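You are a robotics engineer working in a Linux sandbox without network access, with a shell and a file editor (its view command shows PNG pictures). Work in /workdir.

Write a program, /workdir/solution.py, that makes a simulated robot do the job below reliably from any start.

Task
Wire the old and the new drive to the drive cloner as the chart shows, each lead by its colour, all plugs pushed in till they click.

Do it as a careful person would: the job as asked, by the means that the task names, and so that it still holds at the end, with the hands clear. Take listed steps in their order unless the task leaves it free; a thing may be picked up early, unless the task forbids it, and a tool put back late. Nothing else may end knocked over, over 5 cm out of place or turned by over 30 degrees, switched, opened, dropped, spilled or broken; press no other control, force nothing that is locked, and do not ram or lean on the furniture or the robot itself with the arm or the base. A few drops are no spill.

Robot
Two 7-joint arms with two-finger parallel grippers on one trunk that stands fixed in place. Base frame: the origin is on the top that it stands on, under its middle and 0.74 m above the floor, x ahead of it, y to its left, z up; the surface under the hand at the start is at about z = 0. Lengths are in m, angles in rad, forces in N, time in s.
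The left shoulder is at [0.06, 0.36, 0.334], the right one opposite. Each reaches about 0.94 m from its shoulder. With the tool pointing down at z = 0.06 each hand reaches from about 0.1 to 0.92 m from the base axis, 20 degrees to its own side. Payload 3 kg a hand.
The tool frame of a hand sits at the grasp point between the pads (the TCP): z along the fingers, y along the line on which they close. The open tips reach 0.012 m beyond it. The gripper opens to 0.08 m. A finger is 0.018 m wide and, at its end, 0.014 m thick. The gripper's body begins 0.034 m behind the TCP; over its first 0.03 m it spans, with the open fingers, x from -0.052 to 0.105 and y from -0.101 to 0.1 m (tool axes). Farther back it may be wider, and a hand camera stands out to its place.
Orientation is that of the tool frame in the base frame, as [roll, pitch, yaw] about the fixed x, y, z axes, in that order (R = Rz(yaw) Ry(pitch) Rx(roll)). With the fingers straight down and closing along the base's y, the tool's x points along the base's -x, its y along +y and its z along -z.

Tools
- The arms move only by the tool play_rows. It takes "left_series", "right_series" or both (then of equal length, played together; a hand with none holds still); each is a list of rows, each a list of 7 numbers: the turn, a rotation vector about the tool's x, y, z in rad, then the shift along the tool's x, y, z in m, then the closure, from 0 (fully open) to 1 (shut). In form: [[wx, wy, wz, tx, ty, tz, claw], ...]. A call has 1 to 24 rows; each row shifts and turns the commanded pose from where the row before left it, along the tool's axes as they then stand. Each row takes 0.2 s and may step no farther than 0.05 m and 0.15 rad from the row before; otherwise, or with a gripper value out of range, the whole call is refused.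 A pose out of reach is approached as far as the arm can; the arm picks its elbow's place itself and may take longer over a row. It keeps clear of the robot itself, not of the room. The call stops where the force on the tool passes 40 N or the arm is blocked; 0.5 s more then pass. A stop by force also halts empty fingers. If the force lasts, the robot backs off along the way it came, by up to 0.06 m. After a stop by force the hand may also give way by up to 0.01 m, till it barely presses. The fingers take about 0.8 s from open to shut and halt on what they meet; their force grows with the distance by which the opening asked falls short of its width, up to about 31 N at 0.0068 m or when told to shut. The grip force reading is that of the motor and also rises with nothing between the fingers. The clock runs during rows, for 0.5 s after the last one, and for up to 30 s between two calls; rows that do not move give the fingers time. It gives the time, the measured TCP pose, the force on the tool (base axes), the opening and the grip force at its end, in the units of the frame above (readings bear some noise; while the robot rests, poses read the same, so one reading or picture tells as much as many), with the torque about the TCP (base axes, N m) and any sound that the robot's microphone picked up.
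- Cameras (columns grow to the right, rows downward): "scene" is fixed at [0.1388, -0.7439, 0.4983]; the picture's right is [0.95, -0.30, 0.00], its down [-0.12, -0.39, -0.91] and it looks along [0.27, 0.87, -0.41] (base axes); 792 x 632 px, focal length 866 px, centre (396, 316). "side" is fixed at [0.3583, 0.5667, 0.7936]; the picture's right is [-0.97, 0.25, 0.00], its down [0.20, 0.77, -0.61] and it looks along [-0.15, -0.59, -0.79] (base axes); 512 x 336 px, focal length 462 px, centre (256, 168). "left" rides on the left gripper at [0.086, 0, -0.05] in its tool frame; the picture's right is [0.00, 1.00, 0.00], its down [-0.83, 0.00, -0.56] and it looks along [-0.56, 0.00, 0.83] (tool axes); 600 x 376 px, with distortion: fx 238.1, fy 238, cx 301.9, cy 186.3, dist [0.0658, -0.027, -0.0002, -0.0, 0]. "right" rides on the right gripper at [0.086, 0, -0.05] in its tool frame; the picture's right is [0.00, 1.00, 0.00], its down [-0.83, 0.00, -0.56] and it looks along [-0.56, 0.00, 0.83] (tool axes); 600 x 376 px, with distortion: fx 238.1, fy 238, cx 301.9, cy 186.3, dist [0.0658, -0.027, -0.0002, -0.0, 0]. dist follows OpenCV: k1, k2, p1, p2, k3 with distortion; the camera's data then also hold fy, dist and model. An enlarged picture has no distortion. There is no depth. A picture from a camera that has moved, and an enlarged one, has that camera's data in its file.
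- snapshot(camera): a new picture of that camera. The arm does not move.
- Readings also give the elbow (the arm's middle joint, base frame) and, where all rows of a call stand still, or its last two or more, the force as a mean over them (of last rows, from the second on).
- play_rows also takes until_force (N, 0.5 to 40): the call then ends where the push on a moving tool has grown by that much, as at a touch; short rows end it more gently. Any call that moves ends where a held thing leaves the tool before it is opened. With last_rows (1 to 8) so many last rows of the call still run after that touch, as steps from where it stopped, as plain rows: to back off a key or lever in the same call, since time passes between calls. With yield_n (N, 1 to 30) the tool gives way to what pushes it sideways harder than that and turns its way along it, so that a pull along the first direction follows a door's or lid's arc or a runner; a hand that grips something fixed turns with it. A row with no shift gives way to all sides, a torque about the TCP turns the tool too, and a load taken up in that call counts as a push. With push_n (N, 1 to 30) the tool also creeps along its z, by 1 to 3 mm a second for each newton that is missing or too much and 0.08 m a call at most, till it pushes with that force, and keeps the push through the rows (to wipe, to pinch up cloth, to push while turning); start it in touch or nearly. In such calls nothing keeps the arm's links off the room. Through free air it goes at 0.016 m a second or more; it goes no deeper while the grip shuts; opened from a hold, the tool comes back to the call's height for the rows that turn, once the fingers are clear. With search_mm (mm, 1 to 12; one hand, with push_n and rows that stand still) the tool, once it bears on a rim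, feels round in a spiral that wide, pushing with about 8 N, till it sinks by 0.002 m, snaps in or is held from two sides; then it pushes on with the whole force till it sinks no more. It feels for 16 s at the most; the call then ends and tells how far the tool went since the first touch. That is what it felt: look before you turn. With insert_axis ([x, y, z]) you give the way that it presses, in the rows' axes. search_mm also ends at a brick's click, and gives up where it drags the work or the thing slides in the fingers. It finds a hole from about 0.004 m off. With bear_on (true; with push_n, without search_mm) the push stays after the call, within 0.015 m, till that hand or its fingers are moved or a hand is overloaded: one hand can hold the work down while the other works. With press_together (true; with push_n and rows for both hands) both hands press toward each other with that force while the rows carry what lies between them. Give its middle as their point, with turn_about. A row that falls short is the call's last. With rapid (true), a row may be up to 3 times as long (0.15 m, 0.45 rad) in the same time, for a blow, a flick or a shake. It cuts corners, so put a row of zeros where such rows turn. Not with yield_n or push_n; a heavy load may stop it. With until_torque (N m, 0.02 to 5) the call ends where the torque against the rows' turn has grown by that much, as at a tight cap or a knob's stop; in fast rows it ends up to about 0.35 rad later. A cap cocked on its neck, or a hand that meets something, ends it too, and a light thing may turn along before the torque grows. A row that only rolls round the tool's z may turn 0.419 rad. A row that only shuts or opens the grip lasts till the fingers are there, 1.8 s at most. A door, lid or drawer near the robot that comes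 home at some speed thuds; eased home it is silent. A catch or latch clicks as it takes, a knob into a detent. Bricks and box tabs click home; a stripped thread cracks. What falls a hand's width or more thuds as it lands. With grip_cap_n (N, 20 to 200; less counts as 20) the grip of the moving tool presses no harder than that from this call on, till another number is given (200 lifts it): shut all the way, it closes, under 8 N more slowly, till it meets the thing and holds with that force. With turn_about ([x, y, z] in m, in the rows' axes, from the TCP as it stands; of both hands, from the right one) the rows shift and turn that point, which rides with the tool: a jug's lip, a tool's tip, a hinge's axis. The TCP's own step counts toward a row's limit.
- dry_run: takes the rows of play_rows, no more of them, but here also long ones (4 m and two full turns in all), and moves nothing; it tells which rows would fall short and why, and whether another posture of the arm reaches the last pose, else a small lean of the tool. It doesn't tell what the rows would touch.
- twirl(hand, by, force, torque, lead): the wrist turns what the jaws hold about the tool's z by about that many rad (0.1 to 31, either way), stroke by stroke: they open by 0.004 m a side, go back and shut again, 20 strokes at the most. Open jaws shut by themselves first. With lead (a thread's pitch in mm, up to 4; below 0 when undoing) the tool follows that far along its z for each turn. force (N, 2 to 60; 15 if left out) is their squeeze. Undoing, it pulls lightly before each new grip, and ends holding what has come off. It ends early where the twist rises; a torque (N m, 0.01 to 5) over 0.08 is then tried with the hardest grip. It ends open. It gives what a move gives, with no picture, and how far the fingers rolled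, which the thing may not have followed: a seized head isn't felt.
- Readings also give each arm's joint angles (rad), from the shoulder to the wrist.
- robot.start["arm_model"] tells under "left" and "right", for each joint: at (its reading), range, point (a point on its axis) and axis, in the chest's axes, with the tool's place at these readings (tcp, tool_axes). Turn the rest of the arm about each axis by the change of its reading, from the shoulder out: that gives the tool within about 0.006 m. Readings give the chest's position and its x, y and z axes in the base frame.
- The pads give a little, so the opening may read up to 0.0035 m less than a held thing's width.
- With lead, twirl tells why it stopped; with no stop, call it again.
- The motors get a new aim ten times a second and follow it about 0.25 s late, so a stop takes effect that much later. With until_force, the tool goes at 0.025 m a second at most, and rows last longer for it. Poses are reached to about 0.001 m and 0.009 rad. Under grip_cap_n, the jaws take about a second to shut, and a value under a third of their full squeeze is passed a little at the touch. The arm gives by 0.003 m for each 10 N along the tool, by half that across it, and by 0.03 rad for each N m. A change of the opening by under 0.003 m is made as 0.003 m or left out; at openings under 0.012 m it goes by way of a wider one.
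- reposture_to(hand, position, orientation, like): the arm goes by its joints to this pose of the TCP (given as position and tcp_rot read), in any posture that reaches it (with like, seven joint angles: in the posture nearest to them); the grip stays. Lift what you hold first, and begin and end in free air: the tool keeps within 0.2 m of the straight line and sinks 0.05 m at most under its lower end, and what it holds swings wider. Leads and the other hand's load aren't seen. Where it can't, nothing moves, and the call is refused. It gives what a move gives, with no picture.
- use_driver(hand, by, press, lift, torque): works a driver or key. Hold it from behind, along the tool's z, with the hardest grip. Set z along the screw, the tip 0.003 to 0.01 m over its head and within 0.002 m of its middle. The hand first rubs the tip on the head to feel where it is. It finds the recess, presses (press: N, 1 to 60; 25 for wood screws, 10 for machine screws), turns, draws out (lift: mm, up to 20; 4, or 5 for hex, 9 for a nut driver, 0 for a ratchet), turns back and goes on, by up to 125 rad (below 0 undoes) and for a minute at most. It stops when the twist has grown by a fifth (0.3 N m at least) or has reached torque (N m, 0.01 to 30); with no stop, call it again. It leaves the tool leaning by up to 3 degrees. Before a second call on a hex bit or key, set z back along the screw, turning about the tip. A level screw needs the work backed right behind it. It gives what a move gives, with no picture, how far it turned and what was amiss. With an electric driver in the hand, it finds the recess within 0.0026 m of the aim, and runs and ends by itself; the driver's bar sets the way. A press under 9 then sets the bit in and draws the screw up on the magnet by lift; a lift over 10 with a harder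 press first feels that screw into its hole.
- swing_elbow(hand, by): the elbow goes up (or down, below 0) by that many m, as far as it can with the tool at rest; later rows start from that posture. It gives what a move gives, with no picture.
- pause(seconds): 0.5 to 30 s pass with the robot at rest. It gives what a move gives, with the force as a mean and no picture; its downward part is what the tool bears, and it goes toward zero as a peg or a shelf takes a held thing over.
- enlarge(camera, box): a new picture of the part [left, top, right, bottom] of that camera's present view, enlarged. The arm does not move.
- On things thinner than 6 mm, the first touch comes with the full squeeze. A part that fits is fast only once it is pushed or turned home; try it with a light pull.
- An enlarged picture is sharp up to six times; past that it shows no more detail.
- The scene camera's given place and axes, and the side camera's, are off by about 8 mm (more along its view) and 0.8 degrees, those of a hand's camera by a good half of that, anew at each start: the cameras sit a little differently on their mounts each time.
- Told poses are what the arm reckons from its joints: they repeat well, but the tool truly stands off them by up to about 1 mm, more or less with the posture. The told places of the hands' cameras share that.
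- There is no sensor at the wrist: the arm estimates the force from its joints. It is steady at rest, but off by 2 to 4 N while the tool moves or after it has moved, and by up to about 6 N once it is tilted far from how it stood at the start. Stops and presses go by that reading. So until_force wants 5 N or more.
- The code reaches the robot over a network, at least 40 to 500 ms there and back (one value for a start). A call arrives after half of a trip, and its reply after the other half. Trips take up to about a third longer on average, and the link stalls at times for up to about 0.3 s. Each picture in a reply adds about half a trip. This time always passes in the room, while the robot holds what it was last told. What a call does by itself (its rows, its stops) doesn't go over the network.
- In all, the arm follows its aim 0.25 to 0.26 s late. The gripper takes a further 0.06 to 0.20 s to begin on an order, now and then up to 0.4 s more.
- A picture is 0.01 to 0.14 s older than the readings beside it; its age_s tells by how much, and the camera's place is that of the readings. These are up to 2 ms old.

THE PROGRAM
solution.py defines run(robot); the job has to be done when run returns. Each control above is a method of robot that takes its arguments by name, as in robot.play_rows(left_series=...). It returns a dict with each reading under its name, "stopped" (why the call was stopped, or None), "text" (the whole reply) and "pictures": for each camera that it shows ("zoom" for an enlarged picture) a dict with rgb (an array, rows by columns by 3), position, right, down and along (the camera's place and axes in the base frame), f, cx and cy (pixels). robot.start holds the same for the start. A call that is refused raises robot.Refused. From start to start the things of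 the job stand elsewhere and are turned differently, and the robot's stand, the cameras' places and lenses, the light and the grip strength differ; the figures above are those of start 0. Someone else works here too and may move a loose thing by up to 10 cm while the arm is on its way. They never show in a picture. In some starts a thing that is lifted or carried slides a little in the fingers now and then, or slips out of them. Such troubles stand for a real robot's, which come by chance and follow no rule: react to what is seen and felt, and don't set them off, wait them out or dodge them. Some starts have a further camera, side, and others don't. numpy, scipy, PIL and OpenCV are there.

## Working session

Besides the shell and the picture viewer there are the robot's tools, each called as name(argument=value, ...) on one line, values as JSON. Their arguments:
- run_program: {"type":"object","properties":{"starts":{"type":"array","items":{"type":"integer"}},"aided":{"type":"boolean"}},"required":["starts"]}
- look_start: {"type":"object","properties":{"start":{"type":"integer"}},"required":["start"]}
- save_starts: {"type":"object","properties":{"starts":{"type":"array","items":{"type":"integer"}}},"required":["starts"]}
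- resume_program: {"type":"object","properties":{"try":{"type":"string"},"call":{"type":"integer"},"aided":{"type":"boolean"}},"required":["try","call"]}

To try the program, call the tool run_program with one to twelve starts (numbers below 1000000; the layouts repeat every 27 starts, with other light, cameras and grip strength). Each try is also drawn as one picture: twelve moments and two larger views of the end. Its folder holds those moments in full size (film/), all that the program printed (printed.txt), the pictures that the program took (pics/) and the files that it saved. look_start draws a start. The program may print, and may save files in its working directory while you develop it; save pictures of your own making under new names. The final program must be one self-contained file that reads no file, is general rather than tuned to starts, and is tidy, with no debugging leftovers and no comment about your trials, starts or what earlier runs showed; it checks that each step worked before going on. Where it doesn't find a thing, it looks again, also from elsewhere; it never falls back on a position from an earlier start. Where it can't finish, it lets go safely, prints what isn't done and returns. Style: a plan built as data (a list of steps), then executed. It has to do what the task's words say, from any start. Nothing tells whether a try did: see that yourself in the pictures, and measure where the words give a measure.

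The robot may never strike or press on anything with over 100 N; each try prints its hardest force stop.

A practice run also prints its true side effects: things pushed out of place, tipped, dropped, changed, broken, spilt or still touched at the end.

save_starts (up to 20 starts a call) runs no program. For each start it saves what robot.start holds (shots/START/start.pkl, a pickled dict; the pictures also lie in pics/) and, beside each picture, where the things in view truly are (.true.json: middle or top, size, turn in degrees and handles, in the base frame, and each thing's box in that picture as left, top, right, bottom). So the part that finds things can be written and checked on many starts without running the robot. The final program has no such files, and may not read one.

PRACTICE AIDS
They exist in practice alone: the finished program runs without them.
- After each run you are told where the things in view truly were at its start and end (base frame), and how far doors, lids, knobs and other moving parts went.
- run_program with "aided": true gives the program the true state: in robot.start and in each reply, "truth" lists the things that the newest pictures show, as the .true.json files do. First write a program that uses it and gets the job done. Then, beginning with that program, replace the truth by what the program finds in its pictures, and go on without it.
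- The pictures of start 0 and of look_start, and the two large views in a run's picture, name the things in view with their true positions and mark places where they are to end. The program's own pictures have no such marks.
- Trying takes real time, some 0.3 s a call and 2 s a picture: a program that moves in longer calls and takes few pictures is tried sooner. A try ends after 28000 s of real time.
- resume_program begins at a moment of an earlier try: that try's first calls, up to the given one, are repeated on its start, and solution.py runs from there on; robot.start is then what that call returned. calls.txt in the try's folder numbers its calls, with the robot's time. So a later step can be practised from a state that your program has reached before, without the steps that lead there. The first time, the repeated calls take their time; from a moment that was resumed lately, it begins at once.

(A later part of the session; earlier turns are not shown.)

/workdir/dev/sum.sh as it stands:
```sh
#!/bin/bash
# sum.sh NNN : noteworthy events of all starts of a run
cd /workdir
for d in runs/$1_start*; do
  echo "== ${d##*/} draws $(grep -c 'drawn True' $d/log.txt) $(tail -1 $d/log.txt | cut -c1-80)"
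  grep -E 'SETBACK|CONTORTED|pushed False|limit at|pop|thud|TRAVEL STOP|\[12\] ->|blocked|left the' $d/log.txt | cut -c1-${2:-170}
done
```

run_program(starts=[54002,54020,54009,54022,54019,54021,54023,54026,54000,54015,54006,54014])

```text
start 54002: the program ran to its end; ended at 857 s after 607 calls; force stops 0; side effects: none; picture: runs/033_start54002/film.png
truly, at the start (base frame, m): yellow power lead middle [0.223, 0.093, 0.003]; yellow plug middle [0.321, 0.128, 0.005], turned -96.0 degrees; yellow plug middle [0.311, 0.038, 0.005], turned -96.0 degrees; red data lead middle [0.2, 0.194, 0.003]; red plug middle [0.254, 0.281, 0.005], turned -58.0 degrees; red plug middle [0.303, 0.205, 0.005], turned -58.0 degrees; blue data lead middle [0.233, -0.256, 0.003]; blue plug middle [0.324, -0.209, 0.005], turned -89.0 degrees; blue plug middle [0.326, -0.299, 0.005], turned -89.0 degrees; green power lead middle [0.189, -0.126, 0.003]; green plug middle [0.259, -0.051, 0.005], turned -68.0 degrees; green plug middle [0.292, -0.135, 0.005], turned -68.0 degrees; wiring chart middle [0.59, 0.01, 0.133], turned -89.0 degrees
truly, at the end (base frame, m): yellow power lead middle [0.262, 0.121, 0.019]; yellow plug middle [0.352, 0.17, 0.036], turned -90.0 degrees; yellow plug middle [0.352, 0.072, 0.036], turned -89.0 degrees; red data lead middle [0.274, 0.127, 0.027]; red plug middle [0.352, 0.23, 0.036], turned -90.0 degrees; red plug middle [0.352, 0.025, 0.036], turned -91.0 degrees; blue data lead middle [0.274, -0.127, 0.027]; blue plug middle [0.352, -0.025, 0.036], turned -89.0 degrees; blue plug middle [0.352, -0.23, 0.037], turned -90.0 degrees; green power lead middle [0.262, -0.121, 0.019]; green plug middle [0.352, -0.072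, 0.036], turned -90.0 degrees; green plug middle [0.352, -0.17, 0.036], turned -90.0 degrees; thumb nut middle [0.185, -0.696, 0.102], turned -90.0 degrees; fan guard middle [0.165, -0.676, 0.091], turned -90.0 degrees; new filter middle [0.165, -0.676, 0.083], turned -90.0 degrees; leaflet middle [0.444, -0.7, 0.133], turned -90.0 degrees
All plugs are in.

start 54020: the program ran to its end; ended at 1153 s after 688 calls; force stops 1, the hardest at 40 N; side effects: none; picture: runs/033_start54020/film.png
truly, at the start (base frame, m): yellow power lead middle [0.25, 0.081, 0.003]; yellow plug middle [0.353, 0.068, 0.005], turned -123.0 degrees; yellow plug middle [0.303, -0.007, 0.005], turned -123.0 degrees; red data lead middle [0.276, 0.287, 0.003]; red plug middle [0.378, 0.272, 0.005], turned -124.0 degrees; red plug middle [0.327, 0.198, 0.005], turned -124.0 degrees; blue data lead middle [0.272, -0.36, 0.003]; blue plug middle [0.346, -0.288, 0.005], turned -72.0 degrees; blue plug middle [0.374, -0.374, 0.005], turned -72.0 degrees; green power lead middle [0.297, -0.071, 0.003]; green plug middle [0.394, -0.033, 0.005], turned -95.0 degrees; green plug middle [0.386, -0.122, 0.005], turned -95.0 degrees; wiring chart middle [0.648, -0.052, 0.133], turned -90.0 degrees
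truly, at the end (base frame, m): yellow power lead middle [0.312, 0.071, 0.019]; yellow plug middle [0.402, 0.12, 0.036], turned -90.0 degrees; yellow plug middle [0.402, 0.022, 0.036], turned -90.0 degrees; red data lead middle [0.325, 0.078, 0.027]; red plug middle [0.402, 0.18, 0.036], turned -89.0 degrees; red plug middle [0.402, -0.025, 0.036], turned -90.0 degrees; blue data lead middle [0.324, -0.177, 0.027]; blue plug middle [0.402, -0.075, 0.037], turned -90.0 degrees; blue plug middle [0.402, -0.28, 0.036], turned -91.0 degrees; green power lead middle [0.312, -0.172, 0.02]; green plug middle [0.402, -0.122, 0.036], turned -90.0 degrees; green plug middle [0.402, -0.22, 0.036], turned -91.0 degrees; thumb nut middle [0.235, -0.746, 0.102], turned -90.0 degrees; thumb nut middle [0.195, -0.706, 0.102], turned -90.0 degrees; fan guard middle [0.215, -0.726, 0.091], turned -90.0 degrees; new filter middle [0.215, -0.726, 0.083], turned -90.0 degrees
All plugs are in.

start 54009: the program ran to its end; ended at 967 s after 592 calls; force stops 0; side effects: none; picture: runs/033_start54009/film.png
truly, at the start (base frame, m): yellow power lead middle [0.197, 0.03, 0.003]; yellow plug middle [0.3, 0.032, 0.005], turned -114.0 degrees; yellow plug middle [0.263, -0.05, 0.005], turned -114.0 degrees; red data lead middle [0.29, 0.095, 0.003]; red plug middle [0.386, 0.109, 0.005], turned -101.0 degrees; red plug middle [0.369, 0.02, 0.005], turned -101.0 degrees; blue data lead middle [0.318, -0.397, 0.003]; blue plug middle [0.372, -0.31, 0.005], turned -58.0 degrees; blue plug middle [0.42, -0.386, 0.005], turned -58.0 degrees; green power lead middle [0.292, -0.112, 0.003]; green plug middle [0.371, -0.045, 0.005], turned -76.0 degrees; green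 plug middle [0.393, -0.133, 0.005], turned -75.0 degrees; wiring chart middle [0.64, -0.034, 0.133], turned -91.0 degrees
truly, at the end (base frame, m): yellow power lead middle [0.311, 0.071, 0.024]; yellow plug middle [0.402, 0.12, 0.036], turned -90.0 degrees; yellow plug middle [0.402, 0.022, 0.037], turned -90.0 degrees; red data lead middle [0.325, 0.083, 0.024]; red plug middle [0.402, 0.18, 0.036], turned -89.0 degrees; red plug middle [0.402, -0.025, 0.036], turned -90.0 degrees; blue data lead middle [0.323, -0.177, 0.027]; blue plug middle [0.402, -0.075, 0.036], turned -89.0 degrees; blue plug middle [0.402, -0.28, 0.037], turned -91.0 degrees; green power lead middle [0.312, -0.17, 0.02]; green plug middle [0.402, -0.122, 0.036], turned -91.0 degrees; green plug middle [0.402, -0.22, 0.036], turned -90.0 degrees; thumb nut middle [0.235, -0.746, 0.102], turned -90.0 degrees; thumb nut middle [0.195, -0.706, 0.102], turned -90.0 degrees; fan guard middle [0.215, -0.726, 0.091], turned -90.0 degrees; new filter middle [0.215, -0.726, 0.083], turned -90.0 degrees
All plugs are in.

start 54022: the program ran to its end; ended at 733 s after 498 calls; force stops 0; side effects: none; picture: runs/033_start54022/film.png
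truly, at the start (base frame, m): yellow power lead middle [0.239, 0.023, 0.003]; yellow plug middle [0.333, 0.066, 0.005], turned -92.0 degrees; yellow plug middle [0.33, -0.024, 0.005], turned -92.0 degrees; red data lead middle [0.252, 0.144, 0.003]; red plug middle [0.325, 0.216, 0.005], turned -71.0 degrees; red plug middle [0.354, 0.131, 0.005], turned -71.0 degrees; blue data lead middle [0.303, -0.389, 0.003]; blue plug middle [0.363, -0.305, 0.005], turned -61.0 degrees; blue plug middle [0.406, -0.384, 0.005], turned -61.0 degrees; green power lead middle [0.202, -0.068, 0.003]; green plug middle [0.304, -0.082, 0.005], turned -123.0 degrees; green plug middle [0.254, -0.157, 0.005], turned -123.0 degrees; wiring chart middle [0.644, -0.05, 0.133], turned -90.0 degrees
truly, at the end (base frame, m): yellow power lead middle [0.312, 0.071, 0.02]; yellow plug middle [0.402, 0.12, 0.036], turned -90.0 degrees; yellow plug middle [0.402, 0.022, 0.036], turned -90.0 degrees; red data lead middle [0.325, 0.078, 0.027]; red plug middle [0.402, 0.18, 0.036], turned -89.0 degrees; red plug middle [0.402, -0.025, 0.037], turned -90.0 degrees; blue data lead middle [0.324, -0.177, 0.028]; blue plug middle [0.402, -0.075, 0.036], turned -89.0 degrees; blue plug middle [0.402, -0.28, 0.037], turned -90.0 degrees; green power lead middle [0.313, -0.171, 0.017]; green plug middle [0.402, -0.122, 0.036], turned -90.0 degrees; green plug middle [0.402, -0.22, 0.035], turned -90.0 degrees; thumb nut middle [0.235, -0.746, 0.102], turned -90.0 degrees; thumb nut middle [0.195, -0.706, 0.102], turned -90.0 degrees; fan guard middle [0.215, -0.726, 0.091], turned -90.0 degrees; new filter middle [0.215, -0.726, 0.083], turned -90.0 degrees
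All plugs are in.

start 54019: the program ran to its end; ended at 747 s after 536 calls; force stops 0; side effects: none; picture: runs/033_start54019/film.png
truly, at the start (base frame, m): yellow power lead middle [0.228, 0.04, 0.003]; yellow plug middle [0.325, 0.076, 0.005], turned -95.0 degrees; yellow plug middle [0.317, -0.014, 0.005], turned -95.0 degrees; red data lead middle [0.293, 0.232, 0.003]; red plug middle [0.384, 0.282, 0.005], turned -87.0 degrees; red plug middle [0.388, 0.192, 0.005], turned -87.0 degrees; blue data lead middle [0.265, -0.335, 0.003]; blue plug middle [0.335, -0.26, 0.005], turned -69.0 degrees; blue plug middle [0.367, -0.344, 0.005], turned -69.0 degrees; green power lead middle [0.201, -0.16, 0.003]; green plug middle [0.252, -0.071, 0.005], turned -55.0 degrees; green plug middle [0.303, -0.144, 0.005], turned -55.0 degrees; wiring chart middle [0.643, -0.053, 0.133], turned -90.0 degrees
truly, at the end (base frame, m): yellow power lead middle [0.312, 0.071, 0.019]; yellow plug middle [0.402, 0.12, 0.036], turned -90.0 degrees; yellow plug middle [0.402, 0.022, 0.035], turned -89.0 degrees; red data lead middle [0.324, 0.077, 0.027]; red plug middle [0.402, 0.18, 0.037], turned -90.0 degrees; red plug middle [0.402, -0.025, 0.036], turned -90.0 degrees; blue data lead middle [0.324, -0.177, 0.027]; blue plug middle [0.402, -0.075, 0.036], turned -90.0 degrees; blue plug middle [0.402, -0.28, 0.036], turned -91.0 degrees; green power lead middle [0.312, -0.171, 0.02]; green plug middle [0.402, -0.122, 0.036], turned -90.0 degrees; green plug middle [0.402, -0.22, 0.036], turned -90.0 degrees; thumb nut middle [0.235, -0.746, 0.102], turned -90.0 degrees; thumb nut middle [0.195, -0.706, 0.102], turned -90.0 degrees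; fan guard middle [0.215, -0.726, 0.091], turned -90.0 degrees; new filter middle [0.215, -0.726, 0.083], turned -90.0 degrees
All plugs are in.

start 54021: the program ran to its end; ended at 657 s after 460 calls; force stops 0; side effects: none; picture: runs/033_start54021/film.png
truly, at the start (base frame, m): yellow power lead middle [0.281, 0.034, 0.003]; yellow plug middle [0.378, 0.067, 0.005], turned -97.0 degrees; yellow plug middle [0.367, -0.023, 0.005], turned -97.0 degrees; red data lead middle [0.164, 0.191, 0.003]; red plug middle [0.266, 0.198, 0.005], turned -112.0 degrees; red plug middle [0.233, 0.114, 0.005], turned -112.0 degrees; blue data lead middle [0.273, -0.221, 0.003]; blue plug middle [0.376, -0.22, 0.005], turned -115.0 degrees; blue plug middle [0.338, -0.301, 0.005], turned -115.0 degrees; green power lead middle [0.178, -0.083, 0.003]; green plug middle [0.276, -0.051, 0.005], turned -97.0 degrees; green plug middle [0.264, -0.14, 0.005], turned -97.0 degrees; wiring chart middle [0.637, -0.065, 0.133], turned -91.0 degrees
truly, at the end (base frame, m): yellow power lead middle [0.312, 0.07, 0.019]; yellow plug middle [0.402, 0.12, 0.036], turned -89.0 degrees; yellow plug middle [0.402, 0.022, 0.036], turned -90.0 degrees; red data lead middle [0.325, 0.078, 0.027]; red plug middle [0.402, 0.18, 0.036], turned -88.0 degrees; red plug middle [0.402, -0.025, 0.036], turned -90.0 degrees; blue data lead middle [0.324, -0.177, 0.023]; blue plug middle [0.402, -0.075, 0.036], turned -89.0 degrees; blue plug middle [0.402, -0.28, 0.036], turned -92.0 degrees; green power lead middle [0.312, -0.171, 0.023]; green plug middle [0.402, -0.122, 0.036], turned -90.0 degrees; green plug middle [0.402, -0.22, 0.036], turned -90.0 degrees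; thumb nut middle [0.235, -0.746, 0.102], turned -90.0 degrees; thumb nut middle [0.195, -0.706, 0.102], turned -90.0 degrees; fan guard middle [0.215, -0.726, 0.091], turned -90.0 degrees; new filter middle [0.215, -0.726, 0.083], turned -90.0 degrees
All plugs are in.

start 54023: the program ran to its end; ended at 823 s after 501 calls; force stops 0; side effects: none; picture: runs/033_start54023/film.png
truly, at the start (base frame, m): yellow power lead middle [0.209, 0.05, 0.003]; yellow plug middle [0.311, 0.063, 0.005], turned -109.0 degrees; yellow plug middle [0.283, -0.023, 0.005], turned -109.0 degrees; red data lead middle [0.169, 0.192, 0.003]; red plug middle [0.271, 0.206, 0.005], turned -108.0 degrees; red plug middle [0.243, 0.12, 0.005], turned -108.0 degrees; blue data lead middle [0.171, -0.18, 0.003]; blue plug middle [0.266, -0.138, 0.005], turned -92.0 degrees; blue plug middle [0.262, -0.228, 0.005], turned -92.0 degrees; green power lead middle [0.29, -0.085, 0.003]; green plug middle [0.391, -0.058, 0.005], turned -103.0 degrees; green plug middle [0.371, -0.146, 0.005], turned -103.0 degrees; wiring chart middle [0.635, -0.036, 0.133], turned -88.0 degrees
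truly, at the end (base frame, m): yellow power lead middle [0.312, 0.072, 0.02]; yellow plug middle [0.402, 0.12, 0.036], turned -90.0 degrees; yellow plug middle [0.402, 0.022, 0.036], turned -90.0 degrees; red data lead middle [0.324, 0.078, 0.027]; red plug middle [0.402, 0.18, 0.036], turned -89.0 degrees; red plug middle [0.402, -0.025, 0.037], turned -89.0 degrees; blue data lead middle [0.324, -0.177, 0.024]; blue plug middle [0.402, -0.075, 0.036], turned -89.0 degrees; blue plug middle [0.402, -0.28, 0.036], turned -91.0 degrees; green power lead middle [0.311, -0.174, 0.022]; green plug middle [0.402, -0.122, 0.036], turned -90.0 degrees; green plug middle [0.402, -0.22, 0.036], turned -90.0 degrees; thumb nut middle [0.235, -0.746, 0.102], turned -90.0 degrees; thumb nut middle [0.195, -0.706, 0.102], turned -90.0 degrees; fan guard middle [0.215, -0.726, 0.091], turned -90.0 degrees; new filter middle [0.215, -0.726, 0.083], turned -90.0 degrees
All plugs are in.

start 54026: the program ran to its end; ended at 909 s after 581 calls; force stops 0; side effects: none; picture: runs/033_start54026/film.png
truly, at the start (base frame, m): yellow power lead middle [0.277, -0.002, 0.003]; yellow plug middle [0.337, 0.082, 0.005], turned -62.0 degrees; yellow plug middle [0.38, 0.003, 0.005], turned -62.0 degrees; red data lead middle [0.152, 0.178, 0.003]; red plug middle [0.255, 0.185, 0.005], turned -112.0 degrees; red plug middle [0.221, 0.101, 0.005], turned -112.0 degrees; blue data lead middle [0.263, -0.299, 0.003]; blue plug middle [0.365, -0.293, 0.005], turned -113.0 degrees; blue plug middle [0.33, -0.376, 0.005], turned -113.0 degrees; green power lead middle [0.233, -0.114, 0.003]; green plug middle [0.335, -0.102, 0.005], turned -109.0 degrees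; green plug middle [0.305, -0.187, 0.005], turned -109.0 degrees; wiring chart middle [0.647, -0.09, 0.133], turned -90.0 degrees; leaflet middle [0.494, -0.75, 0.133], turned -90.0 degrees
truly, at the end (base frame, m): yellow power lead middle [0.312, 0.071, 0.02]; yellow plug middle [0.402, 0.12, 0.036], turned -90.0 degrees; yellow plug middle [0.402, 0.022, 0.036], turned -90.0 degrees; red data lead middle [0.324, 0.079, 0.027]; red plug middle [0.402, 0.18, 0.036], turned -89.0 degrees; red plug middle [0.402, -0.025, 0.036], turned -90.0 degrees; blue data lead middle [0.323, -0.176, 0.027]; blue plug middle [0.402, -0.075, 0.036], turned -90.0 degrees; blue plug middle [0.402, -0.279, 0.036], turned -92.0 degrees; green power lead middle [0.312, -0.17, 0.02]; green plug middle [0.403, -0.122, 0.036], turned -90.0 degrees; green plug middle [0.402, -0.22, 0.036], turned -91.0 degrees; thumb nut middle [0.235, -0.746, 0.102], turned -90.0 degrees; thumb nut middle [0.195, -0.706, 0.102], turned -90.0 degrees; fan guard middle [0.215, -0.726, 0.091], turned -90.0 degrees; new filter middle [0.215, -0.726, 0.083], turned -90.0 degrees
All plugs are in.

start 54000: the program ran to its end; ended at 739 s after 531 calls; force stops 0; side effects: none; picture: runs/033_start54000/film.png
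truly, at the start (base frame, m): yellow power lead middle [0.168, 0.071, 0.004]; yellow plug middle [0.258, 0.12, 0.005], turned -87.0 degrees; yellow plug middle [0.263, 0.03, 0.005], turned -88.0 degrees; red data lead middle [0.192, 0.187, 0.003]; red plug middle [0.269, 0.256, 0.005], turned -74.0 degrees; red plug middle [0.294, 0.169, 0.005], turned -74.0 degrees; blue data lead middle [0.168, -0.1, 0.003]; blue plug middle [0.269, -0.084, 0.005], turned -107.0 degrees; blue plug middle [0.243, -0.17, 0.005], turned -107.0 degrees; green power lead middle [0.227, 0.046, 0.003]; green plug middle [0.333, 0.056, 0.005], turned -111.0 degrees; green plug middle [0.294, -0.027, 0.005], turned -107.0 degrees; wiring chart middle [0.599, -0.019, 0.133], turned -90.0 degrees
truly, at the end (base frame, m): yellow power lead middle [0.262, 0.121, 0.02]; yellow plug middle [0.352, 0.17, 0.036], turned -90.0 degrees; yellow plug middle [0.352, 0.072, 0.037], turned -90.0 degrees; red data lead middle [0.274, 0.129, 0.027]; red plug middle [0.352, 0.23, 0.036], turned -90.0 degrees; red plug middle [0.352, 0.025, 0.037], turned -91.0 degrees; blue data lead middle [0.274, -0.127, 0.024]; blue plug middle [0.352, -0.025, 0.036], turned -88.0 degrees; blue plug middle [0.352, -0.23, 0.036], turned -91.0 degrees; green power lead middle [0.262, -0.121, 0.023]; green plug middle [0.352, -0.072, 0.037], turned -90.0 degrees; green plug middle [0.352, -0.17, 0.036], turned -90.0 degrees; thumb nut middle [0.185, -0.696, 0.102], turned -90.0 degrees; fan guard middle [0.165, -0.676, 0.091], turned -90.0 degrees; new filter middle [0.165, -0.676, 0.083], turned -90.0 degrees; leaflet middle [0.444, -0.7, 0.133], turned -90.0 degrees
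All plugs are in.

start 54015: the program ran to its end; ended at 1091 s after 704 calls; force stops 1, the hardest at 40 N; side effects: none; picture: runs/033_start54015/film.png
truly, at the start (base frame, m): yellow power lead middle [0.209, 0.058, 0.004]; yellow plug middle [0.313, 0.054, 0.006], turned -118.0 degrees; yellow plug middle [0.269, -0.026, 0.006], turned -118.0 degrees; red data lead middle [0.291, 0.042, 0.003]; red plug middle [0.356, 0.121, 0.005], turned -65.0 degrees; red plug middle [0.394, 0.04, 0.005], turned -64.0 degrees; blue data lead middle [0.263, -0.233, 0.003]; blue plug middle [0.365, -0.239, 0.005], turned -119.0 degrees; blue plug middle [0.321, -0.317, 0.005], turned -119.0 degrees; green power lead middle [0.252, -0.049, 0.003]; green plug middle [0.351, -0.02, 0.005], turned -97.0 degrees; green plug middle [0.336, -0.109, 0.005], turned -100.0 degrees; wiring chart middle [0.644, -0.05, 0.133], turned -90.0 degrees; red scrap tray middle [0.23, -0.565, 0.013], turned -90.0 degrees
truly, at the end (base frame, m): yellow power lead middle [0.312, 0.071, 0.02]; yellow plug middle [0.402, 0.12, 0.036], turned -90.0 degrees; yellow plug middle [0.402, 0.022, 0.036], turned -90.0 degrees; red data lead middle [0.324, 0.077, 0.028]; red plug middle [0.402, 0.18, 0.036], turned -89.0 degrees; red plug middle [0.402, -0.025, 0.037], turned -91.0 degrees; blue data lead middle [0.324, -0.177, 0.022]; blue plug middle [0.402, -0.075, 0.036], turned -88.0 degrees; blue plug middle [0.402, -0.279, 0.036], turned -92.0 degrees; green power lead middle [0.312, -0.163, 0.021]; green plug middle [0.402, -0.121, 0.036], turned -91.0 degrees; green plug middle [0.402, -0.22, 0.036], turned -91.0 degrees; thumb nut middle [0.235, -0.746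, 0.102], turned -90.0 degrees; thumb nut middle [0.195, -0.706, 0.102], turned -90.0 degrees; fan guard middle [0.215, -0.726, 0.091], turned -90.0 degrees; new filter middle [0.215, -0.726, 0.083], turned -90.0 degrees
All plugs are in.

start 54006: the program ran to its end; ended at 588 s after 410 calls; force stops 0; side effects: none; picture: runs/033_start54006/film.png
truly, at the start (base frame, m): yellow power lead middle [0.256, 0.019, 0.003]; yellow plug middle [0.339, 0.081, 0.005], turned -79.0 degrees; yellow plug middle [0.356, -0.008, 0.005], turned -79.0 degrees; red data lead middle [0.153, 0.177, 0.003]; red plug middle [0.249, 0.212, 0.005], turned -96.0 degrees; red plug middle [0.24, 0.122, 0.005], turned -96.0 degrees; blue data lead middle [0.273, -0.222, 0.003]; blue plug middle [0.369, -0.17, 0.005], turned -96.0 degrees; blue plug middle [0.36, -0.259, 0.005], turned -96.0 degrees; green power lead middle [0.188, -0.113, 0.003]; green plug middle [0.284, -0.077, 0.005], turned -95.0 degrees; green plug middle [0.276, -0.166, 0.005], turned -95.0 degrees; wiring chart middle [0.644, -0.05, 0.133], turned -90.0 degrees
truly, at the end (base frame, m): yellow power lead middle [0.312, 0.071, 0.019]; yellow plug middle [0.402, 0.12, 0.036], turned -90.0 degrees; yellow plug middle [0.402, 0.022, 0.036], turned -90.0 degrees; red data lead middle [0.325, 0.078, 0.026]; red plug middle [0.402, 0.18, 0.036], turned -89.0 degrees; red plug middle [0.402, -0.025, 0.036], turned -90.0 degrees; blue data lead middle [0.325, -0.184, 0.023]; blue plug middle [0.402, -0.075, 0.036], turned -88.0 degrees; blue plug middle [0.403, -0.28, 0.036], turned -90.0 degrees; green power lead middle [0.312, -0.171, 0.022]; green plug middle [0.403, -0.122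, 0.036], turned -90.0 degrees; green plug middle [0.403, -0.22, 0.036], turned -90.0 degrees; thumb nut middle [0.235, -0.746, 0.102], turned -90.0 degrees; thumb nut middle [0.195, -0.706, 0.102], turned -90.0 degrees; fan guard middle [0.215, -0.726, 0.091], turned -90.0 degrees; new filter middle [0.215, -0.726, 0.083], turned -90.0 degrees
All plugs are in.

start 54014: the program ran to its end; ended at 933 s after 565 calls; force stops 0; side effects: none; picture: runs/033_start54014/film.png
truly, at the start (base frame, m): yellow power lead middle [0.166, -0.014, 0.003]; yellow plug middle [0.244, 0.053, 0.005], turned -75.0 degrees; yellow plug middle [0.267, -0.034, 0.005], turned -75.0 degrees; red data lead middle [0.196, 0.163, 0.003]; red plug middle [0.262, 0.242, 0.005], turned -66.0 degrees; red plug middle [0.299, 0.16, 0.005], turned -66.0 degrees; blue data lead middle [0.191, -0.193, 0.003]; blue plug middle [0.278, -0.137, 0.005], turned -83.0 degrees; blue plug middle [0.288, -0.227, 0.005], turned -83.0 degrees; green power lead middle [0.246, -0.064, 0.004]; green plug middle [0.338, -0.022, 0.005], turned -91.0 degrees; green plug middle [0.336, -0.112, 0.005], turned -91.0 degrees; wiring chart middle [0.598, -0.038, 0.133], turned -90.0 degrees
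truly, at the end (base frame, m): yellow power lead middle [0.262, 0.071, 0.019]; yellow plug middle [0.352, 0.12, 0.036], turned -90.0 degrees; yellow plug middle [0.352, 0.022, 0.036], turned -90.0 degrees; red data lead middle [0.275, 0.079, 0.027]; red plug middle [0.352, 0.18, 0.036], turned -89.0 degrees; red plug middle [0.352, -0.025, 0.037], turned -90.0 degrees; blue data lead middle [0.274, -0.177, 0.023]; blue plug middle [0.352, -0.076, 0.036], turned -89.0 degrees; blue plug middle [0.352, -0.28, 0.036], turned -91.0 degrees; green power lead middle [0.262, -0.166, 0.024]; green plug middle [0.352, -0.122, 0.036], turned -90.0 degrees; green plug middle [0.352, -0.22, 0.036], turned -89.0 degrees; thumb nut middle [0.185, -0.746, 0.102], turned -90.0 degrees; thumb nut middle [0.145, -0.706, 0.102], turned -90.0 degrees; fan guard middle [0.165, -0.726, 0.091], turned -90.0 degrees; new filter middle [0.165, -0.726, 0.083], turned -90.0 degrees
All plugs are in.
```

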